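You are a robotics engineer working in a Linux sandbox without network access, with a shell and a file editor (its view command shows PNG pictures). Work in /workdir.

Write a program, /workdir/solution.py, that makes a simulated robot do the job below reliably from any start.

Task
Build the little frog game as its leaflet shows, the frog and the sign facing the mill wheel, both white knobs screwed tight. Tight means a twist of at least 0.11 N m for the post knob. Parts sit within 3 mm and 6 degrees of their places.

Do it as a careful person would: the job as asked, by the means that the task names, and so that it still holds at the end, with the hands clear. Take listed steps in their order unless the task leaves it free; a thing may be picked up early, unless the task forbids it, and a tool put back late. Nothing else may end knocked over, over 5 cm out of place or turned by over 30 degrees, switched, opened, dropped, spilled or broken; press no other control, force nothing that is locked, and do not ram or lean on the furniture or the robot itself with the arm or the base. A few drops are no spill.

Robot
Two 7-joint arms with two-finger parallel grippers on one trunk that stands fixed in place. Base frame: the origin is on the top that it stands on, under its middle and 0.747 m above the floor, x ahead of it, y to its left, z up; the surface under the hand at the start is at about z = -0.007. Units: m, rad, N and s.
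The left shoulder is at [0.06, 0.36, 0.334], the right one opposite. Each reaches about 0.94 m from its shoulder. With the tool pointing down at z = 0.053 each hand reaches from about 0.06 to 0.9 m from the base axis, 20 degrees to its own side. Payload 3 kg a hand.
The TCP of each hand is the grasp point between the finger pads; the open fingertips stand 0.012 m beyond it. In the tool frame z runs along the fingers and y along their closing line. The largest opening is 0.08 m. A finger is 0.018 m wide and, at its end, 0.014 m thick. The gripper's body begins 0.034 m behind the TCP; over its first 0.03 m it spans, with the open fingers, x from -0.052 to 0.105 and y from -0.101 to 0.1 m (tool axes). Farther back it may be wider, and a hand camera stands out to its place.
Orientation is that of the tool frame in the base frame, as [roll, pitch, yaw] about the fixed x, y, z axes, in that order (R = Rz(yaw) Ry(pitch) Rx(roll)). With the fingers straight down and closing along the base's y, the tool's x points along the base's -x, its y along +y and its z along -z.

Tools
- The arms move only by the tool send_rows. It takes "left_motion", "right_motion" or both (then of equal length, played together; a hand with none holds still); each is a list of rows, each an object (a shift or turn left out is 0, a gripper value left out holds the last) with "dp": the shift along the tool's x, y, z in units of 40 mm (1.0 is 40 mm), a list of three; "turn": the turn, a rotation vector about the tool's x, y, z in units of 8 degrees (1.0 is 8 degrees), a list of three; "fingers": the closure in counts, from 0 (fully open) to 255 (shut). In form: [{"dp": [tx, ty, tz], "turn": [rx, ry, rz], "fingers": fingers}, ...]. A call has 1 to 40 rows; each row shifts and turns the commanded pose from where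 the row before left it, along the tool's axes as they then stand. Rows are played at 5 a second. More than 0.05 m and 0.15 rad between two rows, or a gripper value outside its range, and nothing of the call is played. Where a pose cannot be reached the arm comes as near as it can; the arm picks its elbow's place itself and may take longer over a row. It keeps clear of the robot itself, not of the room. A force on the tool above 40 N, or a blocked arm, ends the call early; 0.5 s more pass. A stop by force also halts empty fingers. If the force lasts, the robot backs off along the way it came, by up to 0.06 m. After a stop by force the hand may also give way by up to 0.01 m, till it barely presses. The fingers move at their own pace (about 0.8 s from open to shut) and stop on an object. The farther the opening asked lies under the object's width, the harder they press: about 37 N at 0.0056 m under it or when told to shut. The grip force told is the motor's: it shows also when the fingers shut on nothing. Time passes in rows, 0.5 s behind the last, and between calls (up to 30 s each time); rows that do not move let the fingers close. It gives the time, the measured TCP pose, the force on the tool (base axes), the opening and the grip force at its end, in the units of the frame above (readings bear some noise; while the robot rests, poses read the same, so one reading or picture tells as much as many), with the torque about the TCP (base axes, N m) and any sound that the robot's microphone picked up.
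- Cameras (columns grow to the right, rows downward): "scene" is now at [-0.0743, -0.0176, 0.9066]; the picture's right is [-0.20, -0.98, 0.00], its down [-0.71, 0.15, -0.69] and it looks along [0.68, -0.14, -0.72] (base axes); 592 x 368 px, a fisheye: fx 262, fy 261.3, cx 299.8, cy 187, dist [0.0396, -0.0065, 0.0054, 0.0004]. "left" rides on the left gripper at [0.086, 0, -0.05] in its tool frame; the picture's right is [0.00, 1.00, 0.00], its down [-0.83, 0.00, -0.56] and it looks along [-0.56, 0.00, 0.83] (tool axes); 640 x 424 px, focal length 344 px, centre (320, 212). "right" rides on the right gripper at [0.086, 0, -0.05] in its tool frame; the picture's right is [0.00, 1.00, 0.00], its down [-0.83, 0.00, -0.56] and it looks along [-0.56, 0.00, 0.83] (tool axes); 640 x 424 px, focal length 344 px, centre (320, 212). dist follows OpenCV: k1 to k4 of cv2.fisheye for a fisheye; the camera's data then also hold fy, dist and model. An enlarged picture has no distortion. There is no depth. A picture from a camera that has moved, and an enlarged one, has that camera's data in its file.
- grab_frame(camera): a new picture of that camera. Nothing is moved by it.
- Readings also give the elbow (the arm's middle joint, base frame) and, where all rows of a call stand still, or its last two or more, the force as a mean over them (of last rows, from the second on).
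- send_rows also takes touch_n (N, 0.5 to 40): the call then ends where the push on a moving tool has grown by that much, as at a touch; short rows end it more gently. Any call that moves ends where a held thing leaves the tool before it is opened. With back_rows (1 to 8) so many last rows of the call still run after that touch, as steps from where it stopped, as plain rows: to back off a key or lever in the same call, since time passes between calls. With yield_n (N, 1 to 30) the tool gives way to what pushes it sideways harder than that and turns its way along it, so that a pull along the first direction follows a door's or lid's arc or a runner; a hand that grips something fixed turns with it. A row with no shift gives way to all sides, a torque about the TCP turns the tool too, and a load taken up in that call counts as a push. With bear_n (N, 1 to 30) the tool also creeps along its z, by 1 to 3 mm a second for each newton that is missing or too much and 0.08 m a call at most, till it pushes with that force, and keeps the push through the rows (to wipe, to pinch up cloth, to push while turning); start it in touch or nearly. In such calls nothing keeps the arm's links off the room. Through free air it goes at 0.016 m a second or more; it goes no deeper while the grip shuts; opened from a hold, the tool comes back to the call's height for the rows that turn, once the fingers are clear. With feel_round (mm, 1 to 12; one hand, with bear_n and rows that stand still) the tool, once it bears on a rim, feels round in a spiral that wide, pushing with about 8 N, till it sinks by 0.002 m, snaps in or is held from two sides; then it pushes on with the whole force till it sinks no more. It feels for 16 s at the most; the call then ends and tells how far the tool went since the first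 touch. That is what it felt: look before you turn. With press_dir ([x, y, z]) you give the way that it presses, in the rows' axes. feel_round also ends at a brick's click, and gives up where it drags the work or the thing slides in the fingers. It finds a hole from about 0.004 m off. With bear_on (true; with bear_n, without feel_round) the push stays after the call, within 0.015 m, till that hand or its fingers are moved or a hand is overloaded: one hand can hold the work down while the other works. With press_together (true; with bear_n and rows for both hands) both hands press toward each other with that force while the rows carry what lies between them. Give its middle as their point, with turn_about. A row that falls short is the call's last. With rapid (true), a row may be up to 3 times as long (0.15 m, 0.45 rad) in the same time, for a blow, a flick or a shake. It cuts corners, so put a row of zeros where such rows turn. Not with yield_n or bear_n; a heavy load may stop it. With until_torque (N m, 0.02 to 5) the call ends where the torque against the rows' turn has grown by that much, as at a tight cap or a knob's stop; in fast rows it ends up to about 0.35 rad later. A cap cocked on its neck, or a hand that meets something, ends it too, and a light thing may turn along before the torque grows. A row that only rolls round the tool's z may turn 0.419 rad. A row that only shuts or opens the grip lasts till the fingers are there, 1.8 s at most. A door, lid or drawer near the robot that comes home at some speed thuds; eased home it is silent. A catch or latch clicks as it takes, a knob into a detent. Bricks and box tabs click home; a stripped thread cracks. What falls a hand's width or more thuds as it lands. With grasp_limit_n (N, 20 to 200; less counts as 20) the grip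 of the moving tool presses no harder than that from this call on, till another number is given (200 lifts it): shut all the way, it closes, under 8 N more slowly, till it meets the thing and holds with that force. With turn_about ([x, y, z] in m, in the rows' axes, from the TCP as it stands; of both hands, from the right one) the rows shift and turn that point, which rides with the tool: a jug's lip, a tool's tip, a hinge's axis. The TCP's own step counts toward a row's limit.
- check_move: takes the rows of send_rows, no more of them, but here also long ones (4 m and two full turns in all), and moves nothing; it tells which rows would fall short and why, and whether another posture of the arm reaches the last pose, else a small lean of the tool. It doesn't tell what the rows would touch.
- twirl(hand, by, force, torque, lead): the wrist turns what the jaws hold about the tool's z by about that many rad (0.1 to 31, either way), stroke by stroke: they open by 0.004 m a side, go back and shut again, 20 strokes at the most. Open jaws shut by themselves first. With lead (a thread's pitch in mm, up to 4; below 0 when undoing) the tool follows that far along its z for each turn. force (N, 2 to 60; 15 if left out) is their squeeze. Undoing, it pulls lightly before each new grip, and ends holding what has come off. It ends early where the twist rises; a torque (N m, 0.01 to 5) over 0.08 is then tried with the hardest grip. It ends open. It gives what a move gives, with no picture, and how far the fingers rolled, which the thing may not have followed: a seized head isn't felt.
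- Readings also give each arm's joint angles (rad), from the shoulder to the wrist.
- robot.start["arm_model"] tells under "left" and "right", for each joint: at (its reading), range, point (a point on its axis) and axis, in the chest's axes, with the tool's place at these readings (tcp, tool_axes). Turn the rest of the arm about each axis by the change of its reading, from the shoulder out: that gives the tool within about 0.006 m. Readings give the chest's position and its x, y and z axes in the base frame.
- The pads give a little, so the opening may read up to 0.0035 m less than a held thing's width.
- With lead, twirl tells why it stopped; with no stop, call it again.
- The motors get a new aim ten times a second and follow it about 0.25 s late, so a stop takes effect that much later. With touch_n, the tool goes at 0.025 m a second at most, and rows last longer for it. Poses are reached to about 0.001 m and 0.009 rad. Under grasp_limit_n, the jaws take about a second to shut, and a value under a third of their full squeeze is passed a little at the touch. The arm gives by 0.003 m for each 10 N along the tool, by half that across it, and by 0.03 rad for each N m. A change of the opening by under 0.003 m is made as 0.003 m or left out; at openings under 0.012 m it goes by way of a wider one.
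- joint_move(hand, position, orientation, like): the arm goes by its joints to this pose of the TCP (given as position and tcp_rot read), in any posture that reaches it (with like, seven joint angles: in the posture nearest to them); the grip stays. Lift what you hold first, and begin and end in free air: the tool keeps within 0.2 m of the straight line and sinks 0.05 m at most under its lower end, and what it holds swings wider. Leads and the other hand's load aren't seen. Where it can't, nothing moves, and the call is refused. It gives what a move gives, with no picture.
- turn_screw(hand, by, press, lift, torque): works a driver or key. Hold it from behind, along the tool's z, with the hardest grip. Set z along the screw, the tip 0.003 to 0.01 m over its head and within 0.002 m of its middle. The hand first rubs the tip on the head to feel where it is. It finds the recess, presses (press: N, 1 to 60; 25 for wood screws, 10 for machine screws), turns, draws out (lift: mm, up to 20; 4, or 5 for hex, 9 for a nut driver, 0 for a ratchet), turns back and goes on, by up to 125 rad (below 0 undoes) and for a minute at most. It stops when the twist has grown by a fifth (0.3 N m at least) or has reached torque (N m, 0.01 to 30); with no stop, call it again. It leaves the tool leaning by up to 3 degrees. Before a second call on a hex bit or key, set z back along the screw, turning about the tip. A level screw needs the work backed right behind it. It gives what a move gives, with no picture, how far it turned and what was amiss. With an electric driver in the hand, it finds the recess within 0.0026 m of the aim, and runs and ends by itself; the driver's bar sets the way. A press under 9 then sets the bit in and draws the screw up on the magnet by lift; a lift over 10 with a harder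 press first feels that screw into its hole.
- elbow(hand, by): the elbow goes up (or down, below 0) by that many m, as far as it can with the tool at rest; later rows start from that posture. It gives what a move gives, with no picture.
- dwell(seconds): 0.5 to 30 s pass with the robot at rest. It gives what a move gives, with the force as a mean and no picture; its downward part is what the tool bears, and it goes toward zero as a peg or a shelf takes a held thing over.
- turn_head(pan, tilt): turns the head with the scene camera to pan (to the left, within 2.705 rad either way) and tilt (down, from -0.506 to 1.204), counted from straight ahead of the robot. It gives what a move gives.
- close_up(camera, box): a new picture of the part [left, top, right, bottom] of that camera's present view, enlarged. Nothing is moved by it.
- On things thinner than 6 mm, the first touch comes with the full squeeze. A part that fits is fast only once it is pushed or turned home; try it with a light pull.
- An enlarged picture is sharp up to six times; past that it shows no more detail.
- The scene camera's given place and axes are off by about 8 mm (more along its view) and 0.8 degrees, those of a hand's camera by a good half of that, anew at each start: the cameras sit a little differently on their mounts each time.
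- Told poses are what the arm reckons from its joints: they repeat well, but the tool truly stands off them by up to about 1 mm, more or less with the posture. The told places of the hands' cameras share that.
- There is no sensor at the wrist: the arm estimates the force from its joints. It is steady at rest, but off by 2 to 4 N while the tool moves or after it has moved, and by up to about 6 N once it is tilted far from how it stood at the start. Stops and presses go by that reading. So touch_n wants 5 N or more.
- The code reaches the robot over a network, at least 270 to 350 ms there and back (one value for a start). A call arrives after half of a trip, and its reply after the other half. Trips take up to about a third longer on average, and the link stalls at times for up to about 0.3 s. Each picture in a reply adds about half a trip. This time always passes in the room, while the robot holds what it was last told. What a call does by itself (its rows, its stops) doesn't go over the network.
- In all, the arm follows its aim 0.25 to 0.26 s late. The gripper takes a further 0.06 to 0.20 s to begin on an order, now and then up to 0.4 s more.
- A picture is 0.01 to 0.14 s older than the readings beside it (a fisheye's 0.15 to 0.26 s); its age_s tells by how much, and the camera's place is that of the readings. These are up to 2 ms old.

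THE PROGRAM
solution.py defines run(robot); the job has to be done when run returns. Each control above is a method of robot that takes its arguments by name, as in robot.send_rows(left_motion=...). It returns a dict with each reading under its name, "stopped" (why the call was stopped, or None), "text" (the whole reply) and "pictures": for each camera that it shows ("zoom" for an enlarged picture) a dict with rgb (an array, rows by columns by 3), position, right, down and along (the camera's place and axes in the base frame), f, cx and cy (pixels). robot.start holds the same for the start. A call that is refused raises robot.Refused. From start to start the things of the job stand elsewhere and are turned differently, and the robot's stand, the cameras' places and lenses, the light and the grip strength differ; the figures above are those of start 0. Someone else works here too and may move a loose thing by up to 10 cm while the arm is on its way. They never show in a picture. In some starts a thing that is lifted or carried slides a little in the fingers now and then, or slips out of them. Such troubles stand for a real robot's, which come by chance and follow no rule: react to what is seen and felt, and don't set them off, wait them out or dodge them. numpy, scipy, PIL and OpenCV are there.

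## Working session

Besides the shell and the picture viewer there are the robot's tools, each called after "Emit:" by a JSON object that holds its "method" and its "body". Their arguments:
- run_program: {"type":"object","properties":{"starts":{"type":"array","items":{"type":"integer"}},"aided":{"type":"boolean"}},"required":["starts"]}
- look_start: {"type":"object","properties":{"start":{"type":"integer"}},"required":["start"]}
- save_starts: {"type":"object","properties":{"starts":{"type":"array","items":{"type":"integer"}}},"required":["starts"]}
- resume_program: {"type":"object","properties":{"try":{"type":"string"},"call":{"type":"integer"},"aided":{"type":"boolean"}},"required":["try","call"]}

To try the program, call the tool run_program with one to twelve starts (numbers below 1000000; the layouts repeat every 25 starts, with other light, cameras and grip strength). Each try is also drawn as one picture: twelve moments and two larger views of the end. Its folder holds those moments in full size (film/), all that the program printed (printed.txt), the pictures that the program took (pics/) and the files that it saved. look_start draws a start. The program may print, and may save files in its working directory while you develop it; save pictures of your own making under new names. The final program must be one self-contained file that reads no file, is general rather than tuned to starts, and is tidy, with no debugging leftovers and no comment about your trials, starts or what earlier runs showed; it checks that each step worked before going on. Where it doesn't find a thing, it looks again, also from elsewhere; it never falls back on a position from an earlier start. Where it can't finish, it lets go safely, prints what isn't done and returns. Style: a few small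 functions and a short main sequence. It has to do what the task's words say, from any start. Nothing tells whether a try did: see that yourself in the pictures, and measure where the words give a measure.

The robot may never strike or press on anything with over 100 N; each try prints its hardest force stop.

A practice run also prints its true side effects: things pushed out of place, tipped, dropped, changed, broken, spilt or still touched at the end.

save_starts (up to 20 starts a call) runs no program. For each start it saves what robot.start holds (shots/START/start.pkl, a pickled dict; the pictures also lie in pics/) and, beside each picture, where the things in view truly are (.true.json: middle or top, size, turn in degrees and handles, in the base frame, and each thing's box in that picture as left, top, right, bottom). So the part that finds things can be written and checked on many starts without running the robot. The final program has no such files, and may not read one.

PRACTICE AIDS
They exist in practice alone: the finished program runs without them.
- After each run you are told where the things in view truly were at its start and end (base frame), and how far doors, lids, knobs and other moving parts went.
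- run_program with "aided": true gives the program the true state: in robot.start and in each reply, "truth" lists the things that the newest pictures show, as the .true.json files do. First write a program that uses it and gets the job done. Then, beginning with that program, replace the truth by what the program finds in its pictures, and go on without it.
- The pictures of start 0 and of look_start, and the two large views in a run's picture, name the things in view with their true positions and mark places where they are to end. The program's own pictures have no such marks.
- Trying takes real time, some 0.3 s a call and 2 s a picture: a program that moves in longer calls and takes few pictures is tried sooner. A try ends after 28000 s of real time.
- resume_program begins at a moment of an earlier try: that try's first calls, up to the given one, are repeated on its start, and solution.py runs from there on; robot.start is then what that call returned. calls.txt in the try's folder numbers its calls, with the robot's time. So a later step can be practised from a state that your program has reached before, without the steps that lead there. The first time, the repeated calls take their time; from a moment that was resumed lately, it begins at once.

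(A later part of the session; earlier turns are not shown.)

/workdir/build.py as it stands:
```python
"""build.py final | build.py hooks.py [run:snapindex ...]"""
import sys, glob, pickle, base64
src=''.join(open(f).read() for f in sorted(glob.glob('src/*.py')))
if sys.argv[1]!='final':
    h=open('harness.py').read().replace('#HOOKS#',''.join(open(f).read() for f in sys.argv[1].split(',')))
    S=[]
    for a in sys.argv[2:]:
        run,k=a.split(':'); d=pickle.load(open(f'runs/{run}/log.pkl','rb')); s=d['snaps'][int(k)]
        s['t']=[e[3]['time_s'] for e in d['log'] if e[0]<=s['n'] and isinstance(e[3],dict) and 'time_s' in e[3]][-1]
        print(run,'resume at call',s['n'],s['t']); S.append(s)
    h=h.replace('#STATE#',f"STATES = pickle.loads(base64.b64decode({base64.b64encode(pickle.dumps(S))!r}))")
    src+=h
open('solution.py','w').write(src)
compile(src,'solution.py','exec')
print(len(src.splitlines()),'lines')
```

```bash
cd /workdir && cat src/h_work.py
```

```text
# ---------------------------------------------------------------- looking at a part closely

SNUG = (2 * MM, 2 * MM, 2 * MM, 0.004, 0.004, 0.006)
LOOSE = (5 * MM, 5 * MM, 5 * MM, 0.1, 0.1, 0.1)
PINCHED = (5 * MM, 0.7 * MM, 5 * MM, 0.006, 0.1, 0.006)


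def look_closely(bench, arm, part, earlier):
    """Corrects the part's pose by a new picture from the hand and the earlier ones."""
    shape, others = part.kind.shape, bench.bodies(part)
    views = [*earlier, bench.look(arm.name, part.middle, shape.radius + 0.025)]
    pose, _ = refine(shape, part.pose, views, others)
    if slant(pose) < 3:
        pose, _ = refine(shape, frame(pose[:3, 3]) @ turn("z", heading(pose)), views, others, 2 * MM, LEVEL)
    marks = agreement(shape, refine(shape, pose, views[-1:], others, 2 * MM)[0], views[-1], others)
    if marks.sum() < 0.45 * len(marks):
        bench.mirages.append((part.kind, part.pose))
        part.lose()
        raise Trouble(f"the {part.kind.name} is not where it was seen")
    part.pose = bench.settled(part.kind, pose)
    return views


def watch(bench, arm, part, pose, tool=None):
    """Brings an idle hand to where its camera sees the part at that pose, past the tool that holds it."""
    shape, cloud = part.kind.shape, bench.cloud(part)
    others = [(thing.kind.shape, thing.pose) for thing in bench.things(part)]
    others += [] if tool is None else [(hand_shape(round(bench.other(arm).opening / MM)), tool)]

    def cost(post):
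        eye = post @ bench.eyes[arm.name]
        face_on = 0 if tool is None else abs(eye[:3, 2] @ tool[:3, 1])
        return arm.strain(post) / 2 - 3 * share_in_sight(shape, pose, [eye], others) - 2 * face_on

    posts = [bench.aimed(arm, apply(pose, shape.middle), *stance)
             for stance in itertools.product(range(30, 151, 20), (-15, -28), (0.36, 0.44))]
    posts = [post for post in posts if clearance(bench, cloud, post, swept_hand(0.08)) >= FAR]
    post = next(filter(arm.can_reach, sorted(posts, key=cost)[:8]), None)
    if post is not None:
        arm.fingers(0.08)
        arm.move(*route(bench, arm, post))


def all_views(bench, part, anchor):
    """Pictures of the part from all three cameras, each corrected by how it shows the anchor."""
    views = []
    for camera in bench.lenses:
        view = bench.look(camera, part.middle - (0, 0, 0.015), part.kind.shape.radius + 0.04)
        view.doubt = 0.0006 * apart(view.pose, part.pose)
        if anchor:
            seen, score = refine(anchor.kind.shape, anchor.pose, [view], bench.bodies(anchor), 3 * MM, SNUG)
            view.pose = anchor.pose @ inv(seen) @ view.pose if score > 0.3 else view.pose
        views.append(view)
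    return views


def check_hold(arm):
    part = arm.load
    if arm.opening < 0.8 * MM:
        arm.load = None
        part.lose()
        raise Trouble(f"the {part.kind.name} slipped from the fingers")
    if abs(arm.opening - arm.grip.width) > arm.grip.play + 4 * MM:
        arm.grip = replace(arm.grip, play=0.08)
        raise Trouble(f"the {part.kind.name} hangs askew in the fingers")


def measure_hold(bench, arm, anchor):
    """Sees how the part lies in the fingers, where it may have slid or swung."""
    check_hold(arm)
    part, grip, shape = arm.load, arm.grip, arm.load.kind.shape
    views, fits = all_views(bench, part, anchor), []
    freedom = (PINCHED, grip.pose) if grip.width < 15 * MM else (LOOSE,)

    def consider(start, handicap):
        pose, score = refine(shape, start, views, bench.bodies(part), 5 * MM, *freedom)
        fits.append((pose, score - handicap))

    swings = range(-168, 181, 12) if shape.radius < 0.05 else range(-36, 37, 6)
    slips = [*itertools.product(swings, [0], (0, 8, 16, 24)), *itertools.product([0], (-16, -8, 8, 16), (0, 8, 16))]
    for swing, x, z in sorted(slips, key=np.linalg.norm):
        consider(arm.tool @ turn("y", swing) @ shift(x * MM, 0, z * MM) @ inv(grip.pose),
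                 0.1 * (abs(swing) > 30) - 0.05 * (not fits))
        pose, score = best_fit(fits)
        if score > (0.75 if abs(swing) < 30 else 0.55):
            break
    if part.kind in (SIDE, SIGN):
        for along in (-18, -9, 9, 18):
            consider(pose @ shift(along * MM), -0.03)
    pose, score = best_fit(fits)
    if score < 0.35:
        raise Trouble(f"the {part.kind.name} cannot be made out in the fingers")
    part.pose, arm.grip = pose, replace(grip, pose=inv(pose) @ arm.tool)


def sits_in(bench, seat, part):
    """Looks whether the part sits in the seat, the right way round; a bridge may also lean in its sockets."""
    kind, others = part.kind, bench.bodies(part)
    before, part.pose = part.pose, seat.goal
    views = all_views(bench, part, seat.anchor)
    pose, score = best_fit([refine(kind.shape, seat.goal @ way, views, others, 5 * MM, LOOSE)
                            for way in kind.look_alikes])
    if score < 0.45:
        part.pose = before
        return False
    part.pose = lettered_side_front(pose, views, others) if kind is SIGN else pose
    return misfit(kind, part.pose, seat.goal) < 3.5 * MM and (kind is not BRIDGE or slant(pose) < 3.5)


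# ---------------------------------------------------------------- taking and setting down

def travel(bench, arm, tool):
    """Takes the hand over everything to the pose; a low elbow or a wound-up wrist may hold it up."""
    for go in range(3):
        if go == 2:
            arm.untangle()
        arrived = arm.move(*route(bench, arm, tool))
        if arm.load:
            check_hold(arm)
        arm.raise_elbow()
        if arrived:
            return
    raise Trouble(f"the {arm.name} hand was stopped on its way")


def back_off(arm, distance=0.06):
    arm.move(arm.aim @ shift(z=-distance), step=15 * MM)


def let_go(arm, distance=0.06):
    arm.load = None
    arm.fingers(max(arm.opening + 10 * MM, 14 * MM))
    back_off(arm, distance)


def close_in(arm, tool, name):
    """Slides the open fingers round a part, gently."""
    arm.move(tool @ shift(z=5 * MM - STANDOFF), tool, step=4 * MM, touch_n=8)
    if apart(arm.tool, tool) > 4 * MM:
        back_off(arm)
        raise Trouble(f"the fingers met something on their way to the {name}")


def lies_flat(bench, arm, board, reach):
    """How well the hand's camera bears out that the board lies on the table, about where it was."""
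    view = bench.look(arm.name, arm.tool[:3, 3], 0.2)
    pose, score = refine(BOARD.shape, board.pose, [view], bench.bodies(board), reach, ON_TABLE)
    board.pose = pose if score > 0.65 else board.pose
    return score


def lift(bench, arm):
    """Lifts the gripped part; one that jams in the figure board and raises it is put back."""
    part, grip = arm.load, arm.grip
    boards = [prop for prop in bench.props if prop.kind is BOARD and part.kind in (BRIDGE, SUN)
              and apart(prop.pose, part.pose) < 0.14 and lies_flat(bench, arm, prop, 6 * MM) > 0.6]
    if grip.final and (poses := righting(part)):
        arm.move(*[pose @ grip.pose for pose in poses], step=5 * MM, touch_n=15)
    start = arm.aim
    arm.move(shift(z=STANDOFF) @ start, step=5 * MM, touch_n=15)
    if any(lies_flat(bench, arm, board, 3 * MM) < 0.35 for board in boards):
        arm.move(start, step=3 * MM, touch_n=10)
        let_go(arm)
        raise Trouble(f"the {part.kind.name} is jammed in the board")


def approach(bench, part, hold):
    """Brings the fingers close to the part, correcting its pose by two looks on the way."""
    arm, other = hold.arm, bench.other(hold.arm)
    witness = other if other.load is part else bench.nearer(part.middle)
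    views = [bench.look(camera, part.middle, part.kind.shape.radius + 0.03, MM) for camera in ("scene", witness.name)]
    travel(bench, arm, part.pose @ hold.grip.pose @ shift(z=-0.11))
    views = look_closely(bench, arm, part, views)
    arm.move(part.pose @ hold.grip.pose @ shift(z=-STANDOFF), step=15 * MM)
    look_closely(bench, arm, part, views)


def take(bench, part, hold):
    """Grips the part where it lies, or where the other hand offers it."""
    arm, other = hold.arm, bench.other(hold.arm)
    arm.fingers(max(hold.opening, 13 * MM))
    approach(bench, part, hold)
    close_in(arm, part.pose @ hold.grip.pose, part.kind.name)
    arm.fingers(0)
    if not arm.holds(hold.grip):
        let_go(arm)
        bench.mirages.append((part.kind, part.pose))
        raise Trouble(f"the fingers missed the {part.kind.name}")
    arm.load, arm.grip = part, hold.grip
    if other.load is part:
        let_go(other, 0.12)
        travel(bench, other, other.park)
    else:
        lift(bench, arm)
    check_hold(arm)


def drag(bench, part, way):
    """Slides the part along the table under the shut fingers."""
    (start, end), arm = way, way[0].arm
    bench.tried += way
    arm.fingers(0)
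    approach(bench, part, start)
    close_in(arm, shift(z=3 * MM) @ part.pose @ start.grip.pose, part.kind.name)
    arm.move(shift(z=-12 * MM) @ arm.aim, step=2 * MM, touch_n=5)
    arm.move(end.pose @ inv(start.pose) @ arm.aim, step=4 * MM, bear_n=5, touch_n=14)
    part.pose = arm.tool @ inv(start.grip.pose)
    back_off(arm)


def fetch(bench, part, way):
    """Gets the part into the hand and the grip with which the way ends."""
    bench.tried += way
    take(bench, part, way[0])
    for giving, taking in zip(way[1::2], way[2::2]):
        travel(bench, giving.arm, giving.tool)
        take(bench, part, taking)


def lower(arm, goal, height, touch_n=7):
    """Brings the load slowly to that height over the goal, or till it touches."""
    return arm.move(shift(z=height) @ goal @ arm.grip.pose, step=2 * MM, touch_n=touch_n)


def set_aside(bench, part, way):
    arm, goal = way[-1].arm, way[-1].pose
    fetch(bench, part, way)
    travel(bench, arm, shift(z=0.03) @ goal @ arm.grip.pose)
    hover(bench, arm, goal, 0.03 * Z)
    lower(arm, goal, 0.022, touch_n=15)
    lower(arm, goal, -1.5 * MM, touch_n=6)
    let_go(arm)


def lay_down(bench, arm):
    """Lays the load on the bare table: upright if the grip allows, else as it hangs in the fingers."""
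    part, grip = arm.load, arm.grip
    part.pose = arm.tool @ inv(grip.pose)
    upright = max(part.kind.twins, key=lambda twin: slant(twin @ grip.pose))
    attitude = upright if slant(upright @ grip.pose) > 140 else DOWN @ inv(grip.pose)
    places = [shift(z=0.012) @ pose for pose in free_places(bench, part, attitude, [arm])]
    if way := best_way([[hold] for hold in holds_at(bench, part, places, [grip]) if hold.arm is arm]):
        bench.tried += way
        attempt(travel, bench, arm, shift(z=0.04) @ way[0].tool)
    if arm.load:
        arm.move(shift(z=bench.table + 0.014 - arm.aim[2, 3]) @ arm.aim, step=4 * MM, touch_n=6)
        let_go(arm)
        part.lose()


def park(bench, arm):
    if apart(arm.aim, arm.park) > 0.01:
        travel(bench, arm, arm.park)
    if abs(arm.joints - PARKED_JOINTS).max() > 1.3:
        arm.untangle()
        travel(bench, arm, arm.park)


def stand_back(bench):
    """Empties the hands and parks them; tells whether both are parked."""
    for arm in sorted(bench.arms.values(), key=lambda arm: (bool(arm.load), -arm.aim[2, 3])):
        if arm.load:
            attempt(lay_down, bench, arm)
        attempt(park, bench, arm)
        if arm.opening < 0.07 and not arm.load:
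            arm.fingers(0.08)
    return all(apart(arm.tool, arm.park) < 0.02 and not arm.load for arm in bench.arms.values())


# ---------------------------------------------------------------- filling the seats

TIGHT = 0.2
DITHER = [(0, 0), (0, 0), (1, 0), (-1, 0), (0, 1), (0, -1), (1, 1), (-1, -1), (1, -1), (-1, 1)]


def hover(bench, arm, goal, offset, anchor=None):
    """Brings the load to that offset from the goal, making up for how it is seen to lie in the fingers."""
    part, pose = arm.load, frame(offset) @ goal
    for _ in range(3):
        arm.move(pose @ arm.grip.pose, step=5 * MM, touch_n=15)
        measure_hold(bench, arm, anchor)
        tool = goal @ arm.grip.pose
        if slant(tool) < 110 or gap_to(bench.cloud(part), tool, hand_boxes(arm.opening)) < -3 * MM:
            raise Trouble(f"the {part.kind.name} has swung too far in the fingers")
        if misfit(part.kind, part.pose, pose) < 7 * MM:
            return
    raise Trouble(f"the {part.kind.name} keeps shifting in the fingers")


def insert(bench, arm, goal, anchor):
    """Lowers the load into its seat, looks on the way whether it goes in, and lets go."""
    part, entry = arm.load, arm.load.kind.entry
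    above = (entry + 0.02) * Z - 0.01 * bench.case.pose[:3, 1] * (part.kind is SIDE)
    travel(bench, arm, frame(above) @ goal @ arm.grip.pose)
    watch(bench, bench.other(arm), part, shift(z=entry) @ goal, shift(z=entry) @ goal @ arm.grip.pose)
    hover(bench, arm, goal, above, anchor)
    for x, y in DITHER:
        mark = anchor.pose @ shift(x * MM, y * MM) @ inv(anchor.pose) @ goal
        hover(bench, arm, mark, (entry + 3 * MM) * Z, anchor)
        lower(arm, mark, entry + 2 * MM, touch_n=15)
        lower(arm, mark, entry - 4.5 * MM)
        measure_hold(bench, arm, anchor)
        if misfit(part.kind, part.pose, shift(z=entry - 6 * MM) @ goal) < 4 * MM:
            if part.kind is not KNOB:
                lower(arm, goal, -2 * MM, touch_n=12)
            let_go(arm)
            return
    raise Trouble(f"the {part.kind.name} does not go in")


def screw_tight(bench, knob, goal, arms):
    """Turns a knob that sits on its stud till it has twice stood the twist."""
    holds = holds_at(bench, knob, [goal], FROM_THE_TOP)
    way = best_way([[hold] for hold in holds if hold.arm in arms])
    if not way:
        raise Trouble("the knob on its post is out of reach")
    arm, tool, stops = way[0].arm, way[0].tool, 0
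    arm.fingers(0.046)
    travel(bench, arm, tool @ shift(z=-STANDOFF))
    close_in(arm, tool, "knob")
    for torque in [TIGHT] * 6 + [0.75 * TIGHT] * 2:
        reply = bench.robot.twirl(hand=arm.name, by=12, force=15, torque=torque, lead=1.0)
        arm.start_afresh(reply)
        stops = stops + 1 if "torque" in (reply["stopped"] or "") else 0
        if stops == 2 or "nothing" in (reply["stopped"] or ""):
            break
        arm.move(shift(z=tool[2, 3] - arm.aim[2, 3]) @ arm.aim)
    back_off(arm)
    if stops < 2:
        knob.lose()
        raise Trouble("the knob did not come tight")


def clear_the_way(bench, part, parts, places):
    """Moves the part, or the sign that stands in the hand's way, so that a better grip becomes possible."""
    picks = pick_ups(bench, part)
    if part.kind is SIDE and (way := way_along_rack(bench, parts, places)):
        set_aside(bench, bench.sign, way)
    elif part.kind in (FROG, KNOB) and (way := way_to_stand_free(bench, part, picks)):
        set_aside(bench, part, way)
    elif way := way_to_lay_free(bench, part, picks):
        fetch(bench, part, way)
        lay_down(bench, way[0].arm)
    elif way := way_to_drag_free(bench, part):
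        drag(bench, part, way)
    else:
        bench.mirages.append((part.kind, part.pose))
        part.lose()
        raise Trouble(f"the {part.kind.name} cannot be gripped")


def free_a_knob(bench):
    """Sets aside a knob that no hand would get at once the game is built; tells whether there was one."""
    for knob in bench.loose():
        if knob.kind is KNOB and knob.pose is not None:
            picks = pick_ups(bench.imagine(finished_game(bench)), knob)
            shut_in = not best_way([[pick] for pick in picks if pick.cost < 5])
            if shut_in and (way := way_to_stand_free(bench, knob, pick_ups(bench, knob))):
                set_aside(bench, knob, way)
                return True
    return False


def fill(bench, seat):
    """One go at getting a part into the seat, or at making that possible."""
    kind, arms = seat.kind, list(bench.arms.values())
    survey(bench, kind)
    if kind in (SIDE, SIGN, SUN) and seat.tries < 4 and free_a_knob(bench):
        return
    parts = [part for part in bench.loose() if part.kind is kind and part.pose is not None]
    if not parts:
        raise Trouble(f"no {kind.name} is to be seen")
    parts = [part for part in parts if all(part.tries < other.tries + 3 for other in parts)]
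    part = min(parts, key=lambda part: misfit(kind, part.pose, seat.goal))
    at_seat = misfit(kind, part.pose, seat.goal) < 8.5 * MM
    if not (at_seat and (kind is KNOB or sits_in(bench, seat, part))):
        places = set_downs(bench, part, [seat.goal @ twin for twin in kind.twins])
        part, way = choose(bench, [part] if at_seat else parts, places)
        part.tries += 1
        if not way:
            clear_the_way(bench, part, parts, places)
            return
        fetch(bench, part, way)
        insert(bench, way[-1].arm, way[-1].pose, seat.anchor)
        arms = [way[-1].arm]
    if kind is KNOB:
        screw_tight(bench, part, seat.goal, arms)
    if not sits_in(bench, seat, part):
        raise Trouble(f"the {kind.name} does not sit right")
    seat.part = part


def check_seats(bench):
    """Looks whether the fitted parts still sit in their seats, and from near by before giving one up."""
    track_case(bench)
    for seat in bench.seats:
        if seat.part and seat.anchor.pose is not None and not sits_in(bench, seat, seat.part):
            for arm in bench.arms.values():
                watch(bench, arm, seat.part, seat.goal)
            if not sits_in(bench, seat, seat.part):
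                print(f"The {seat.kind.name} is no longer in its seat.")
                seat.part = None
            stand_back(bench)


def run(robot):
    bench = Bench(robot)
    if any(attempt(get_ready, bench) and attempt(find_props, bench) for _ in range(3)):
        while bench.empty_seats() and (seat := bench.empty_seats()[0]).tries < 12:
            seat.tries += 1
            smooth = attempt(fill, bench, seat)
            if not stand_back(bench):
                break
            if not smooth or not bench.empty_seats():
                attempt(check_seats, bench)
    missing = [seat.kind.name for seat in bench.empty_seats()]
    print(f"Not fitted: {', '.join(missing)}." if missing else "The frog game is built.")
```

```bash
cd /workdir && python build.py final && awk 'length>120' solution.py | wc -l && grep -n -i -E "open\(|pickle|truth|debug|start ?[0-9]|imwrite|save" solution.py; python -m pyflakes solution.py 2>/dev/null; cat src/c_vision.py src/e_arm.py
```

```text
1904 lines
0


# ---------------------------------------------------------------- matching outlines to pictures

def likeness(rgb, colour):
    """How much each pixel looks like the colour; a clear edge is a drop by about one."""
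    r, g, b = np.moveaxis(np.log(rgb + 6), -1, 0)
    name = COLOURS[colour]
    if name == "yellow":
        warm = rgb[..., :2].min(-1)
        glare = np.maximum(warm - 210, 0) / 18
        return (np.minimum(r, g) - b) / 0.5 + (warm - rgb[..., 2]) / 80 + glare
    if name == "white":
        return (b - 0.6 * np.maximum(r, g)) / 0.3
    if name == "pale":
        return (g + b) / 0.6
    return (g - r) / 0.35 if name == "green" else (r - g) / 0.35


class View:
    """A picture, the pose of the camera that took it, and by how much that may be off."""

    def __init__(self, picture, pose, doubt=0.3 * MM):
        self.rgb = cv2.GaussianBlur(picture["rgb"].astype(np.float32), (0, 0), 0.8)
        self.f, self.centre = picture["f"], np.array([picture["cx"], picture["cy"]]) - 0.5
        self.size = np.array(self.rgb.shape[1::-1])
        self.pose, self.doubt = pose, doubt

    def project(self, points):
        local = apply(inv(self.pose), points)
        depth = np.maximum(local[..., 2], 1e-3)
        return local[..., :2] / depth[..., None] * self.f + self.centre, depth

    def shows(self, pixels, border=4):
        return ((pixels > border) & (pixels < self.size - 1 - border)).all(-1)

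    def sample(self, pixels):
        return cv2.remap(self.rgb, pixels.astype(np.float32), None, cv2.INTER_LINEAR,
                         borderMode=cv2.BORDER_REPLICATE)


def outline(shape, pose, view, others=(), limit=500):
    """Points, outward directions and colours of the body's visible colour borders."""
    eye = view.pose[:3, 3]
    points = apply(pose, shape.edges[:, 0])
    along, first, second = np.moveaxis(shape.edges[:, 1:] @ pose[:3, :3].T, 1, 0)
    rays = points - eye
    rim = (np.sum(first * rays, 1) < 0) != (np.sum(second * rays, 1) < 0)
    pixels, depth = view.project(points)
    pick = np.flatnonzero(rim & view.shows(pixels) & (shape.edge_colours != COLOURS.index("plain")))
    cells = np.round(pixels[pick] / view.f * np.median(depth) / (1.2 * MM)) @ (1, 1e4)
    pick = pick[np.sort(np.unique(cells, return_index=True)[1])]
    pick = pick[::len(pick) // limit + 1]
    points, colours = points[pick], shape.edge_colours[pick]
    outward = unit(np.cross(along[pick], rays[pick]))
    outward *= np.sign(np.sum(outward * (first + second)[pick], 1))[:, None]
    reach = np.linalg.norm(rays[pick], axis=1)
    beside = unit(rays[pick] + outward * np.maximum(0.6 * MM, 2 * reach / view.f)[:, None])
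    nearest, behind = shape.hits(pose, eye, beside)
    for other, place in others:
        distance, colour = other.hits(place, eye, beside)
        behind = np.where(distance < nearest, colour, behind)
        nearest = np.minimum(distance, nearest)
    seen = (nearest > reach - 2 * MM) & (behind != colours)
    return points[seen], outward[seen], colours[seen]


def match_edges(view, points, outward, colours, reach):
    """How far outward of each outline point the picture's edge lies, and how clear that is."""
    pixels, depth = view.project(points)
    normal = view.project(points + outward * MM)[0] - pixels
    scale = np.linalg.norm(normal, axis=1) / MM
    normal = unit(normal)
    span = reach * np.median(scale)
    stride = max(1.0, span / 16)
    steps = np.arange(-int(span / stride) - 5, int(span / stride) + 6) * stride
    lines = pixels[:, None] + normal[:, None] * steps[:, None]
    across = (normal[:, ::-1] * (1.5, -1.5))[:, None]
    profile = sum(view.sample(lines + k * across) for k in (-1, 0, 1)) / 3
    like = np.zeros(profile.shape[:2])
    for colour in set(colours):
        like[colours == colour] = likeness(profile[colours == colour], colour)
    drop = np.clip(like[:, :-6] - like[:, 6:], 0, 1)
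    change = np.linalg.norm(profile[:, 3:-1] - profile[:, 1:-3], axis=2)
    contrast = np.sqrt(change[:, 1:-1] / (change.max(1, keepdims=True) + 1e-6))
    peak = (change[:, 1:-1] >= change[:, :-2]) & (change[:, 1:-1] >= change[:, 2:])
    merit = peak * contrast * (0.1 + drop) * np.exp(-0.5 * (steps[3:-3] / max(span, 2)) ** 2)
    rows, best = np.arange(len(points)), merit.argmax(1)
    before, at, after = (change[rows, best + k] for k in range(3))
    fine = np.clip((after - before) / (2 * (2 * at - before - after) + 1e-6), -0.5, 0.5)
    offset = (steps[3:-3][best] + fine * stride) / scale
    return offset, drop[rows, best] * peak[rows, best], np.maximum(0.25 * MM, 0.6 * depth / view.f)


def solve_step(slopes, offset, clear, noise, reach, moved, stiffness):
    """A least-squares step that pays little heed to edges which disagree with the rest."""
    step = np.zeros(len(moved))
    for width in (reach, reach / 2, reach / 4):
        misfit = (offset - slopes @ step) / np.maximum(width, noise)
        weight = clear / (1 + misfit ** 2) ** 2 / (noise ** 2 + width ** 2) / 6
        step = np.linalg.solve(slopes.T * weight @ slopes + np.diag(stiffness),
                               slopes.T * weight @ offset - stiffness * moved)
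    return step


def agreement(shape, pose, view, others=()):
    """For each visible outline point, whether it lies on a clear edge."""
    points, outward, colours = outline(shape, pose, view, others)
    if len(points) < 12:
        return np.zeros(0)
    offset, clear, noise = match_edges(view, points, outward, colours, MM)
    return np.minimum(1, 2 * clear) * (abs(offset) < 2.5 * noise)


FREE = (0.02, 0.02, 0.02, 0.5, 0.5, 0.5)
KEPT = (3e-4, 3e-4, 3e-4, 0.004, 0.004, 0.004)
LEVEL = (0.02, 0.02, 0.02, 1e-4, 1e-4, 0.5)
ON_TABLE = (0.03, 0.03, 1e-4, 1e-4, 1e-4, 0.3)


def refine(shape, start, views, others=(), reach=6 * MM, slack=FREE, pivot=None):
    """Moves a pose, within its slack about a pivot in the body, till the outline lies on edges.

    Gives the new pose and the share of the visible outline that the pictures bear out.
    """
    pivot = frame(shape.middle) if pivot is None else pivot
    axes = (start @ pivot)[:3, :3]
    slack = np.minimum(slack, (1, 1, 1, 1, 1, 1e-4 if shape.turned else 1))
    stiffness = 1 / np.square(np.r_[slack, np.repeat([view.doubt for view in views], 3)])
    moved, seen = np.zeros(len(stiffness)), [start] * len(views)
    for reach in np.geomspace(reach, 1.2 * MM, 2 + int(2.5 * np.log(reach / MM))):
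        rows = []
        for own, view, place in zip(np.eye(len(views)), views, seen):
            points, outward, colours = outline(shape, place, view, others)
            if len(points):
                levers = np.cross(points - (place @ pivot)[:3, 3], outward)
                found = match_edges(view, points, outward, colours, reach)
                rows.append(np.column_stack([outward @ axes, levers @ axes, np.kron(own, outward), *found]))
        if not rows:
            return start, 0.0
        rows = np.vstack(rows)
        moved += solve_step(rows[:, :-3], *rows[:, -3:].T, reach, moved, stiffness)
        pose = start @ pivot @ twist(moved[:6]) @ inv(pivot)
        seen = [frame(own) @ pose for own in moved[6:].reshape(-1, 3)]
    marks = np.concatenate([agreement(shape, place, view, others) for view, place in zip(views, seen)])
    return pose, marks.sum() / (len(marks) + 5)


def best_fit(fits):
    return max(fits, key=lambda fit: fit[1], default=(None, 0.0))


def in_plain_sight(points, eye, others, colour=None):
    """Which points are neither hidden by the other bodies nor seen against a piece of that colour."""
    free = np.ones(len(points), bool)
    for other, place in others:
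        distance, behind = other.hits(place, eye[:3, 3], unit(points - eye[:3, 3]))
        free &= (distance > np.linalg.norm(points - eye[:3, 3], axis=1)) & (behind != colour)
    return free


def share_in_sight(shape, pose, eyes, others):
    points = apply(pose, shape.cloud[::len(shape.cloud) // 100 + 1])
    return max([in_plain_sight(points, eye, others, shape.colours[0]).mean() for eye in eyes], default=0.0)


def lettered_side_front(pose, views, others):
    """The sign's pose, turned round if need be so that its red lettering faces along its -y."""
    verdict = 0.0
    for view in views:
        toward = unit(apply(inv(pose), view.pose[:3, 3]) - SIGN.shape.middle)[1]
        points = apply(pose, np.mgrid[-60:61:3, 5:6, 33:66:3].reshape(3, -1).T * (MM, np.sign(toward) * MM, MM))
        pixels = view.project(points[in_plain_sight(points, view.pose, others)])[0]
        pixels = pixels[view.shows(pixels)]
        if len(pixels) > 100 and abs(toward) > 0.15:
            redness = likeness(view.sample(pixels[None]), COLOURS.index("red"))
            lettered = np.mean(redness > np.percentile(redness, 30) + 0.6) > 0.08
            verdict += len(pixels) * (-toward if lettered else toward)
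    return pose if verdict >= 0 else pose @ turn("z", 180)


# ---------------------------------------------------------------- searching the table

BEARINGS = 16


def edge_maps(view, colour, grain):
    """For each outward direction, how clear an edge of the colour lies within grain pixels."""
    like = cv2.GaussianBlur(likeness(view.rgb, colour), (0, 0), 0.8)
    slope = -np.dstack(np.gradient(like)[::-1])
    strength = np.clip(5 * np.linalg.norm(slope, axis=2) - 0.2, 0, 1)
    angles = np.arange(BEARINGS) * 2 * np.pi / BEARINGS
    facing = np.maximum(unit(slope) @ np.float32([np.cos(angles), np.sin(angles)]), 0) ** 6
    disc = cv2.getStructuringElement(cv2.MORPH_ELLIPSE, (int(grain * 0.5) * 2 + 1,) * 2)
    return np.array([cv2.GaussianBlur(cv2.dilate(strength * facing[..., k], disc), (0, 0), grain / 4)
                     for k in range(BEARINGS)])


def look_up(image, view, points, *layer):
    pixels = np.clip(view.project(points)[0].round().astype(int), 0, view.size - 1)
    return image[(*layer, pixels[..., 1], pixels[..., 0])]


def coloured_spots(views, colour, region, grain):
    """The points of a grid at which every picture shows the colour."""
    axes = [np.arange(low, high + grain / 2, grain) for low, high in region]
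    spots = np.stack(np.meshgrid(*axes), -1).reshape(-1, 3)
    for view in views:
        like = likeness(view.rgb, colour)
        mask = cv2.dilate(np.uint8(like > np.percentile(like, 45) + 0.8), np.ones((5, 5)))
        spots = spots[view.shows(view.project(spots)[0]) & (look_up(mask, view, spots) > 0)]
    return spots


@functools.cache
def any_way_up(kind):
    """Directions in a part, such that one of them points nearly down however it lies."""
    heights = np.array([apply(twin, box(*kind.shape.bounds.T)) - kind.shape.middle for twin in kind.twins])
    downs = np.array([-Z])
    for down in unit(ball(1, 72)):
        if abs((heights @ downs.T).transpose(2, 0, 1) - heights[0] @ down).max(2).min() > 6 * MM + kind.shape.grain:
            downs = np.vstack([downs, down])
    return downs


def attitudes(downs, step):
    """Orientations that have one of the given body directions pointing down."""
    for down in downs:
        rest = frame(axes=Rotation.align_vectors([(0, 0, -1)], [unit(np.array(down, float))])[0].as_matrix())
        yield from (turn("z", yaw) @ rest for yaw in np.arange(0, 360, step))


def vote(shape, pose, shifts, view, maps):
    """How well the outline meets the edges when the body is moved by each of the shifts."""
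    points, outward, colours = outline(shape, pose, view, limit=250)
    pick = np.flatnonzero(colours == shape.colours[0])
    pick = pick[::len(pick) // 50 + 1]
    points, outward = points[pick], outward[pick]
    du, dv = (view.project(points + outward * MM)[0] - view.project(points)[0]).T
    bearings = np.round(np.arctan2(dv, du) / (2 * np.pi) * BEARINGS).astype(int) % BEARINGS
    return look_up(maps, view, points + shifts[:, None], bearings).sum(1) / (len(points) + 2)


def guesses(shape, downs, views, spots, floors, perch=10 * MM):
    """Rough poses, best first, with the body's core at a spot and its underside at most perch over the floor."""
    if not len(spots):
        return []
    middle, found = spots.mean(0), []
    maps = [edge_maps(view, shape.colours[0], shape.grain * view.f / view.project(middle)[1]) for view in views]
    for attitude in attitudes(downs, np.degrees(1.7 * shape.grain / shape.radius)):
        attitude = attitude @ frame(-shape.core)
        gap = spots[:, 2] + apply(attitude, shape.cloud)[:, 2].min() - floors
        near = spots[abs(gap - perch / 2) < perch / 2 + MM + shape.grain / 2]
        if len(near):
            centre = near.mean(0)
            votes = sum(vote(shape, frame(centre) @ attitude, near - centre, *pair) for pair in zip(views, maps))
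            for _ in range(4):
                best = votes.argmax()
                found.append((votes[best], frame(near[best]) @ attitude))
                votes[np.linalg.norm(near - near[best], axis=1) < 6 * shape.grain] = 0
    return [pose for votes, pose in sorted(found, key=lambda pair: -pair[0]) if votes > 0.2 * len(views)]


# ---------------------------------------------------------------- cameras and arms

DOWN = turn("y", 180)
FLANGE = (0, 0, -0.21)
UPPER_ARM, LOWER_ARM = 0.327, 0.393
PARKED_JOINTS = [-0.75, -0.4, 0.0, 2.2, 0.15, 1.5, -2.35]
UNWOUND_JOINTS = [0.3, -0.05, 0.0, 1.9, 0.0, 1.3, -0.5]


def tool_pose(position, yaw, tilt=0.0):
    return shift(*position) @ turn("z", yaw) @ DOWN @ turn("y", tilt)


def told_pose(picture):
    axes = np.column_stack([picture["right"], picture["down"], picture["along"]])
    return frame(picture["position"], Rotation.from_matrix(axes).as_matrix())


class Arm:
    """One arm: where it is, where it was told to be, and how to get it elsewhere."""

    def __init__(self, robot, name):
        self.robot, self.name = robot, name
        self.side = 1 if name == "left" else -1
        self.shoulder = np.add(robot.start["arm_model"][name]["point"][1], robot.start["chest position"])
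        self.park = tool_pose((0.38, 0.6 * self.side, 0.44), -90 * self.side, -13)
        self.load = self.grip = None
        self.start_afresh(robot.start)

    def read(self, reply):
        axes = Rotation.from_euler("xyz", reply[self.name + "_tcp_rot"]).as_matrix()
        self.tool = frame(reply[self.name + "_position"], axes)
        self.opening = reply[self.name + "_grip_width"]
        self.elbow = np.array(reply[self.name + "_elbow"])
        self.joints = np.array(reply[self.name + "_joint angles"])
        if self.load:
            self.load.pose = self.tool @ inv(self.grip.pose)

    def follow(self, reply):
        """Takes in a reply and tells whether the aim was reached; the readings scatter about the aim."""
        before = self.tool
        self.read(reply)
        miss = untwist(inv(self.aim) @ self.tool)
        if reply["stopped"] or np.linalg.norm(miss[:3]) > 10 * MM or np.linalg.norm(miss[3:]) > 0.03:
            self.start_afresh(reply)
            return False
        drift = (apart(before, self.tool) / 0.12) ** 2 + 0.02, 0.01
        self.trust = 1 / (1 / self.trust + drift + ("out of reach" in reply["text"])) + 1
        self.aim = self.aim @ twist(miss / np.repeat(self.trust, 3))
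        return True

    def start_afresh(self, reply):
        self.read(reply)
        self.aim, self.trust = self.tool, np.ones(2)

    def wrist_middle(self, pose):
        return np.arctan2(*(pose[:3, 3] - self.shoulder)[1::-1]) - self.side * np.pi / 4

    def coordinates(self, pose):
        """Position, lean and wrist turn of a pose; the turn is counted within the wrist's range."""
        axis = np.cross((0, 0, -1), pose[:3, 2])
        lean = unit(axis) * np.arctan2(np.linalg.norm(axis), -pose[2, 2])
        level = Rotation.from_rotvec(-lean).apply(-pose[:3, 0])
        middle = self.wrist_middle(pose)
        yaw = middle + (np.arctan2(level[1], level[0]) - middle + np.pi) % (2 * np.pi) - np.pi
        return np.r_[pose[:3, 3], lean, yaw]

    def outstretch(self, pose):
        """The level lines to the flange from this arm's shoulder and from the other one."""
        return (apply(pose, FLANGE) - self.shoulder * [(1, 1, 1), (1, -1, 1)]) * (1, 1, 0)

    def risen(self, pose, height):
        """The pose raised to at least that height, giving way to the other shoulder as it rises."""
        line, rise = self.outstretch(pose)[1], max(0.0, height - pose[2, 3])
        return frame(rise * Z + unit(line) * np.clip(0.28 - np.linalg.norm(line), 0, 0.4 * rise)) @ pose

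    def strain(self, pose):
        """Grows toward the ends of the arm's reach and of the wrist's range, and near the robot itself."""
        lines = self.outstretch(pose)
        reach, to_other = np.linalg.norm(lines, axis=1)
        wrist = self.coordinates(pose)[6] - self.wrist_middle(pose)
        cramped = np.maximum(0, [0.335 - reach, reach - 0.727, 0.262 - to_other, 0.14 - lines[0, 0]]) / 0.035
        return ((reach - 0.5) / 0.25) ** 4 + (wrist / 2.5) ** 4 + np.sum(cramped ** 3)

    def posture(self, tool):
        """Where wrist and elbow are for a pose of the tool, with the elbow as high as it goes."""
        flange, elbow = apply(tool, FLANGE), self.shoulder + UPPER_ARM * Z
        for _ in range(3):
            offset = 0.088 * square_to(elbow - flange, tool[:3, 2])
            wrist = flange + offset * np.sign(offset @ (self.shoulder - flange))
            line = wrist - self.shoulder
            along = min(UPPER_ARM, (UPPER_ARM ** 2 - LOWER_ARM ** 2 + line @ line) / (2 * np.linalg.norm(line)))
            elbow = self.shoulder + along * unit(line) + np.sqrt(UPPER_ARM ** 2 - along ** 2) * square_to(Z, line)
        return wrist, elbow

    def forearm(self, tool):
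        wrist, elbow = self.posture(tool)
        return frame(wrist, spanned(elbow - wrist, Z)) @ shift(y=0.04 * self.side)

    def raise_elbow(self):
        if np.linalg.norm(self.posture(self.tool)[1] - self.elbow) > 0.05:
            self.follow(self.robot.elbow(hand=self.name, by=0.2))

    def untangle(self):
        """Unwinds the joints high over the middle of the table, where the upper arm stands upright."""
        middle = tool_pose((0.56, 0.2 * self.side, 0.44), -45 * self.side)
        risen = self.risen(self.aim, 0.4)
        self.move(risen, *self.swing_round(risen, middle))
        self.raise_elbow()
        angles = Rotation.from_matrix(middle[:3, :3]).as_euler("xyz")
        self.start_afresh(self.robot.joint_move(hand=self.name, position=middle[:3, 3].tolist(),
                                                orientation=angles.tolist(), like=UNWOUND_JOINTS))

    def between(self, poses, step=0.035, swing=0.13):
        """The poses passed on the way through the given ones, without the first."""
        passed = []
        for a, b in itertools.pairwise(map(self.coordinates, poses)):
            angle = np.linalg.norm((b - a)[3:6]) + abs(b[6] - a[6])
            count = int(max(np.linalg.norm((b - a)[:3]) / step, angle / swing)) + 1
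            passed += [twist(c[:6]) @ turn("z", np.degrees(c[6])) @ DOWN for c in np.linspace(a, b, count + 1)[1:]]
        return passed

    def rows(self, poses):
        steps = [untwist(inv(a) @ b) for a, b in itertools.pairwise([self.aim, *poses])]
        return {self.name + "_motion": [{"dp": (s[:3] / 0.04).tolist(), "turn": (np.degrees(s[3:]) / 8).tolist()}
                                        for s in steps]}

    def swing_round(self, start, end):
        """Poses on a way to the end that keeps the wrist well off the shoulder."""
        way = [start, *self.between([start, end], step=0.2, swing=0.7)]
        lines = np.array([self.outstretch(pose)[0] for pose in way])
        reach = np.linalg.norm(lines, axis=1)
        lack = np.maximum(0, np.minimum(np.linspace(reach[0], reach[-1], len(way)), 0.38) - reach)
        return [frame(unit(line) * more) @ pose for pose, line, more in zip(way, lines, lack)][1:]

    def can_reach(self, *poses):
        way = [pose for leg in itertools.pairwise([self.aim, *poses]) for pose in self.swing_round(*leg)]
        try:
            return "fall short" not in self.robot.check_move(**self.rows(way))["text"]
        except self.robot.Refused:
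            return False

    def move(self, *poses, step=0.035, **options):
        """Moves through the poses and tells whether the last one was reached."""
        way = self.between([self.aim, *poses], step)
        for first in range(0, len(way), 40):
            part = way[first:first + 40]
            reply = self.robot.send_rows(**self.rows(part), **options)
            self.aim = part[-1]
            if not self.follow(reply):
                return False
        return True

    def fingers(self, opening):
        closure = round(255 * (1 - min(opening / 0.08, 1)))
        self.follow(self.robot.send_rows(**{self.name + "_motion": [{"fingers": closure}]}))

    def holds(self, grip):
        return self.opening > 0.8 * MM and abs(self.opening + 0.8 * MM - grip.width) < grip.play


class Bench:
    """The robot, its cameras' corrections and all that is known of the things on the table."""

    def __init__(self, robot):
        self.robot = robot
        self.arms = {name: Arm(robot, name) for name in ("left", "right")}
        self.lenses = dict(robot.start["pictures"])
        self.eyes = {name: inv(arm.tool) @ told_pose(self.lenses[name]) for name, arm in self.arms.items()}
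        self.mounts = {name: np.eye(4) for name in self.lenses}
        self.case = Thing(CASE)
        self.parts = [Thing(kind) for kind in (SIGN, SIDE, SIDE, KNOB, KNOB, FROG, SUN, WHEEL, BRIDGE, BRIDGE)]
        self.sign = self.parts[0]
        self.seats = leaflet_seats(self.case, self.sign)
        self.props, self.tried, self.mirages = [], [], []

    @property
    def table(self):
        return self.case.pose[2, 3]

    def other(self, arm):
        return self.arms["right" if arm.name == "left" else "left"]

    def nearer(self, point):
        return self.arms["left" if point[1] > self.case.pose[1, 3] else "right"]

    def imagine(self, things):
        """The bench as it would be with these things on it as well."""
        imagined = copy.copy(self)
        imagined.props = self.props + things
        return imagined

    def things(self, *without):
        return [thing for thing in (self.case, *self.parts, *self.props)
                if thing.pose is not None and thing not in without]

    def loose(self):
        return [part for part in self.parts if all(seat.part is not part for seat in self.seats)]

    def empty_seats(self):
        return [seat for seat in self.seats if not seat.part]

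    def bodies(self, *without):
        """The shapes and poses of all that can hide something."""
        bodies = [(thing.kind.shape, thing.pose) for thing in self.things(*without)]
        for arm in self.arms.values():
            bodies += [(hand_shape(round(arm.opening / MM)), arm.tool), (FOREARM, arm.forearm(arm.tool))]
        return bodies

    def cloud(self, *without):
        return np.vstack([apply(thing.pose, thing.kind.shape.cloud) for thing in self.things(*without)])

    def doubt(self, kind, pose):
        """What is taken off a match's score for the times when such a part could not be had there."""
        return 0.06 * sum(other is kind and misfit(kind, pose, old) < 8 * MM for other, old in self.mirages)

    def settled(self, kind, pose):
        """The pose, set right on the table if it is nearly there."""
        gap = apply(pose, kind.shape.cloud)[:, 2].min() - self.table
        return shift(z=-gap) @ pose if gap < 3 * MM else pose

    def aimed(self, arm, point, yaw, tilt, distance):
        """The pose of the tool from which its camera looks at the point; at a yaw of 90 it looks inward."""
        tool = tool_pose((0, 0, 0), -arm.side * yaw, tilt)
        return frame(point - apply(tool @ self.eyes[arm.name], (0, -0.025, distance))) @ tool

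    def look(self, camera, point, radius, doubt=0.3 * MM):
        """A new picture, enlarged to what lies within the radius of the point."""
        lens = self.lenses[camera]
        eye = self.arms[camera].tool @ self.eyes[camera] if camera in self.arms else told_pose(lens)
        local = apply(inv(eye @ self.mounts[camera]), point)
        off_axis = local[:2] / local[2]
        if "dist" in lens:
            off_axis = unit(off_axis) * np.arctan(np.linalg.norm(off_axis))
        size = np.array(lens["rgb"].shape[1::-1])
        half = lens["f"] * radius / local[2] * (np.ones(2) if "dist" in lens else size / size[1])
        half = np.clip(half, size / 12, size / 2)
        centre = np.clip(off_axis * lens["f"] + (lens["cx"], lens["cy"]), half, size - half)
        corners = np.r_[centre - half, centre + half].round().astype(int).tolist()
        picture = self.robot.close_up(camera=camera, box=corners)["pictures"]["zoom"]
        return View(picture, told_pose(picture) @ self.mounts[camera], doubt)
```

```bash
cd /workdir && cat src/f_survey.py
```

```text
# ---------------------------------------------------------------- finding the case, adjusting the cameras

class Trouble(Exception):
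    """A step did not go as planned."""


def attempt(step, bench, *arguments):
    """Does a step and tells whether it went without trouble."""
    try:
        step(bench, *arguments)
    except (Trouble, bench.robot.Refused) as trouble:
        print(f"Trouble: {trouble}.")
        return False
    return True


def find_case(bench):
    view = bench.look("scene", (0.35, 0.05, 0.05), 0.42)
    known = bench.case.pose is not None
    table = bench.table if known else 0.0
    height = table + CASE.shape.core[2]
    spots = coloured_spots([view], CASE.shape.colours[0], [(0.1, 0.7), (-0.4, 0.5), (height, height)], 10 * MM)
    slack = ON_TABLE if known else (0.03, 0.03, 0.01, 0.02, 0.02, 0.3)
    fits = [refine(CASE.shape, guess, [view], reach=20 * MM, slack=slack)
            for guess in guesses(CASE.shape, CASE.usual, [view], spots, table)[:12]]
    pose, score = best_fit(fits)
    if score < 0.35:
        raise Trouble("the case is not to be seen")
    bench.case.pose = pose


def calibrate(bench, arm):
    """Looks at the case from four sides and works out how the hand's camera sits on its mount."""
    deck, sights = shift(z=DECK * MM), []
    centre = (bench.case.pose @ deck)[:3, 3]
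    for yaw, tilt in ((10, 8), (90, 0), (170, 12), (90, 36)):
        arm.move(bench.aimed(arm, centre, yaw, tilt, 0.36))
        view = bench.look(arm.name, centre, 0.17, doubt=1e-6)
        rough, _ = refine(CASE.shape, bench.case.pose, [view], (), 25 * MM, (0.03, 0.03, 0.02, 0.01, 0.01, 0.05))
        seen, score = refine(CASE.shape, rough, [view], reach=4 * MM)
        if score > 0.6:
            sights.append((view.pose, inv(view.pose) @ seen @ deck))
    arm.move(arm.park)
    if len(sights) < 3:
        raise Trouble(f"the {arm.name} camera does not show the case well")

    def case_pose(x):
        return frame(x[6:9]) @ turn("z", np.degrees(x[9]))

    def misses(x):
        gaps = [untwist(inv(case_pose(x) @ deck) @ eye @ twist(x[:6]) @ seen) for eye, seen in sights]
        return np.r_[np.ravel(gaps / np.repeat((0.3 * MM, 0.002), 3)), x[:6] / 0.01]

    rough = bench.case.pose
    start = np.r_[np.zeros(6), rough[:3, 3], np.arctan2(rough[1, 0], rough[0, 0])]
    best = least_squares(misses, start, x_scale=MM, loss="soft_l1").x
    bench.mounts[arm.name] = bench.mounts[arm.name] @ twist(best[:6])
    bench.case.pose = case_pose(best)


def get_ready(bench):
    """Parks the arms where they see the table, and ties all three cameras to the case."""
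    bench.robot.turn_head(pan=0.05, tilt=1.1)
    for arm in bench.arms.values():
        arm.move(at_height(arm.aim, 0.4), arm.park)
    bench.lenses["scene"] = bench.robot.grab_frame(camera="scene")["pictures"]["scene"]
    find_case(bench)
    rough = bench.case.pose
    for arm in bench.arms.values():
        calibrate(bench, arm)
    view = bench.look("scene", bench.case.middle, 0.2, doubt=1e-6)
    seen, score = refine(CASE.shape, rough, [view], reach=8 * MM)
    if score < 0.6:
        raise Trouble("the scene camera does not show the case well")
    bench.mounts["scene"] = bench.mounts["scene"] @ inv(view.pose) @ bench.case.pose @ inv(seen) @ view.pose


def track_case(bench):
    """Follows the case if it has been moved."""
    view = bench.look("scene", bench.case.middle, 0.2, doubt=1e-6)
    pose, score = refine(CASE.shape, bench.case.pose, [view], bench.bodies(bench.case), 4 * MM, ON_TABLE)
    before = bench.case.pose
    if score < 0.6:
        find_case(bench)
    else:
        bench.case.pose = pose
    for seat in bench.seats:
        if seat.part:
            seat.part.pose = bench.case.pose @ inv(before) @ seat.part.pose


# ---------------------------------------------------------------- finding the parts

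PATCH = 0.18


def patches(bench):
    """The middles of the patches of table that are searched, those beside the case first."""
    offsets = [(0.04, 0.27), (0.04, -0.27), (0, 0)]
    offsets += [(x, y) for y in (-0.2, 0.2, -0.45, 0.45, 0) for x in (-0.1, 0.16)]
    return [(*(bench.case.pose[:2, 3] + offset), bench.table + 0.03) for offset in offsets]


def from_afar(bench, point):
    """Pictures of a patch from the head and from the nearer parked hand."""
    hand = bench.nearer(point).name
    return [bench.look("scene", point, PATCH + 0.02, 1.2 * MM), bench.look(hand, point, PATCH - 0.01, 1.2 * MM)]


def from_above(bench, point):
    """Pictures of a patch from a hand that goes over it."""
    arm, views = bench.nearer(point), []
    for tilt in (10, 45):
        tool = at_height(bench.aimed(arm, point, 70, tilt, 0.42), 0.32)
        arm.move(shift(x=max(0, 0.38 - tool[0, 3])) @ tool)
        views.append(bench.look(arm.name, point, PATCH + 0.02, MM))
    arm.move(arm.park)
    return views


def search(bench, part, downs, perch, point, views):
    """The pose of the part that best explains the pictures of a patch, and its score."""
    shape, others = part.kind.shape, bench.bodies(part)
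    region = [(point[0] - PATCH, point[0] + PATCH), (point[1] - PATCH, point[1] + PATCH),
              (bench.table + 3 * MM, bench.table + 0.115 + perch)]
    spots = coloured_spots(views, shape.colours[0], region, shape.grain)
    spots = spots[np.any([in_plain_sight(spots, view.pose, others, shape.colours[0]) for view in views], axis=0)]
    on_case = (abs(apply(inv(bench.case.pose), spots)[:, :2]) < CASE.shape.bounds[1, :2]).all(1)
    starts = [seat.goal @ way for seat in bench.empty_seats()[:1] if seat.kind is part.kind
              for way in part.kind.look_alikes]
    starts += guesses(shape, downs, views, spots, bench.table + on_case * DECK * MM, perch)[:300]
    fits, tried = [], []

    def in_sight(pose):
        eyes = [view.pose for view in views if view.shows(view.project(apply(pose, shape.middle))[0])]
        return share_in_sight(shape, pose, eyes, others)

    for start in starts:
        core = apply(start, shape.core)
        fresh = len(tried) < 24 and sum(np.linalg.norm(core - old) < 4 * shape.grain for old in tried) < 8
        if fresh and in_sight(start) > 0.35:
            tried.append(core)
            pose, score = refine(shape, start, views, others, 2.2 * shape.grain)
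            fits.append((pose, score * min(1, 1.6 * in_sight(pose)) - bench.doubt(part.kind, pose)))
    return best_fit(fits)


def hunt(bench, part, pictures, keen):
    """Searches for a part where it is likeliest first; if keen, in the end everywhere and in any attitude."""
    points = patches(bench)
    near = points[:3] if part.lost_at is None else [(*part.lost_at[:2], bench.table + 0.03)]
    usual, fallen, anyhow = part.kind.usual, part.kind.fallen, any_way_up(part.kind)
    rounds = [(from_afar, near[:2], usual, 0.78), (from_afar, near, [*usual, *fallen], 0.76 if keen else 0.66)]
    if keen:
        rounds += [(from_afar, near, anyhow, 0.7), (from_above, near, anyhow, 0.64),
                   (from_afar, points, [*usual, *fallen], 0.62), (from_above, points[:3], anyhow, 0.5)]
    fits = []
    for source, where, downs, enough in rounds:
        perch = 0.04 if downs is anyhow else 0.01
        fits = [(pose, score + 0.02) for pose, score in fits]
        fits += [search(bench, part, downs, perch, point, pictures(source, point)) for point in where]
        pose, score = best_fit(fits)
        if score > enough:
            return bench.settled(part.kind, pose)
    return None


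def track_stand(bench, stand, views):
    """Follows the board or the rack if it has been moved."""
    others, fits = bench.bodies(stand), []
    for x, y, yaw in itertools.product((0, -0.04, 0.04), (0, -0.04, 0.04), (0, -15, 15)):
        start = stand.pose @ shift(x, y) @ turn("z", yaw)
        fits.append(refine(stand.kind.shape, start, views, others, (20 if fits else 3) * MM, ON_TABLE))
        if fits[-1][1] > 0.6:
            break
    pose, score = best_fit(fits)
    stand.pose = pose if score > 0.45 else stand.pose


def survey(bench, wanted=None):
    """Checks where the loose parts are, and searches for those that are not where they were."""
    track_case(bench)
    points = patches(bench)
    pictures = functools.cache(lambda source, point: source(bench, point))

    def pictures_of(part):
        return pictures(from_afar, min(points, key=lambda p: max(np.abs(part.middle - p).max(), PATCH - 0.05)))

    for stand in [prop for prop in bench.props if prop.kind is not LEAFLET]:
        track_stand(bench, stand, pictures_of(stand))
    for part in bench.loose():
        if part.pose is not None:
            kept, moved = (refine(part.kind.shape, part.pose, pictures_of(part), bench.bodies(part), 4 * MM, slack)
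                           for slack in (KEPT, FREE))
            pose, score = moved if moved[1] > kept[1] + 0.08 else kept
            if score - bench.doubt(part.kind, pose) < (0.55 if misfit(part.kind, pose, part.pose) < 4 * MM else 0.78):
                part.lose()
            else:
                part.pose = bench.settled(part.kind, pose)
    for part in bench.loose():
        if part.pose is None:
            part.pose = hunt(bench, part, pictures, keen=part.kind is wanted)
    if bench.sign.pose is not None and bench.sign in bench.loose():
        bench.sign.pose = lettered_side_front(bench.sign.pose, pictures_of(bench.sign), bench.bodies(bench.sign))


def find_props(bench):
    """Finds the leaflets, and the board and the rack by the parts that stand in them."""
    bench.props = []
    survey(bench)
    view = bench.look("scene", (0.5, 0.05, 0.1), 0.62)
    height = bench.table + LEAFLET.shape.core[2]
    spots = coloured_spots([view], LEAFLET.shape.colours[0], [(0.4, 0.85), (-0.6, 0.7), (height, height)], 15 * MM)
    fits = [refine(LEAFLET.shape, guess, [view], bench.bodies(), 30 * MM, ON_TABLE)
            for guess in guesses(LEAFLET.shape, LEAFLET.usual, [view], spots, bench.table)[:16]]
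    for pose, score in sorted(fits, key=lambda fit: -fit[1]):
        leaflet = Thing(LEAFLET, pose)
        if score > 0.45 and all(np.linalg.norm(leaflet.middle - prop.middle) > 0.3 for prop in bench.props):
            bench.props.append(leaflet)
    stands = [(BOARD, [(WHEEL, 0, -5), (SUN, 55, 65), (BRIDGE, 55, -71), (BRIDGE, -55, -71)]),
              (RACK, [(SIGN, 0, 60), (SIDE, 0, -60)])]
    for kind, seats in stands:
        starts = [shift(*part.pose[:2, 3], bench.table) @ turn("z", heading(part.pose)) @ way @ shift(-x * MM, -y * MM)
                  for seated, x, y in seats for part in bench.things() if part.kind is seated for way in BOTH_WAYS]
        if starts:
            views = from_afar(bench, np.mean(starts, 0)[:3, 3])
            fits = [refine(kind.shape, start, views, bench.bodies(), 4 * MM, ON_TABLE) for start in starts]
            support = [score + 0.3 * sum(apart(pose, start) < 8 * MM for start in starts) for pose, score in fits]
            bench.props.append(Thing(kind, fits[np.argmax(support)][0]))
```

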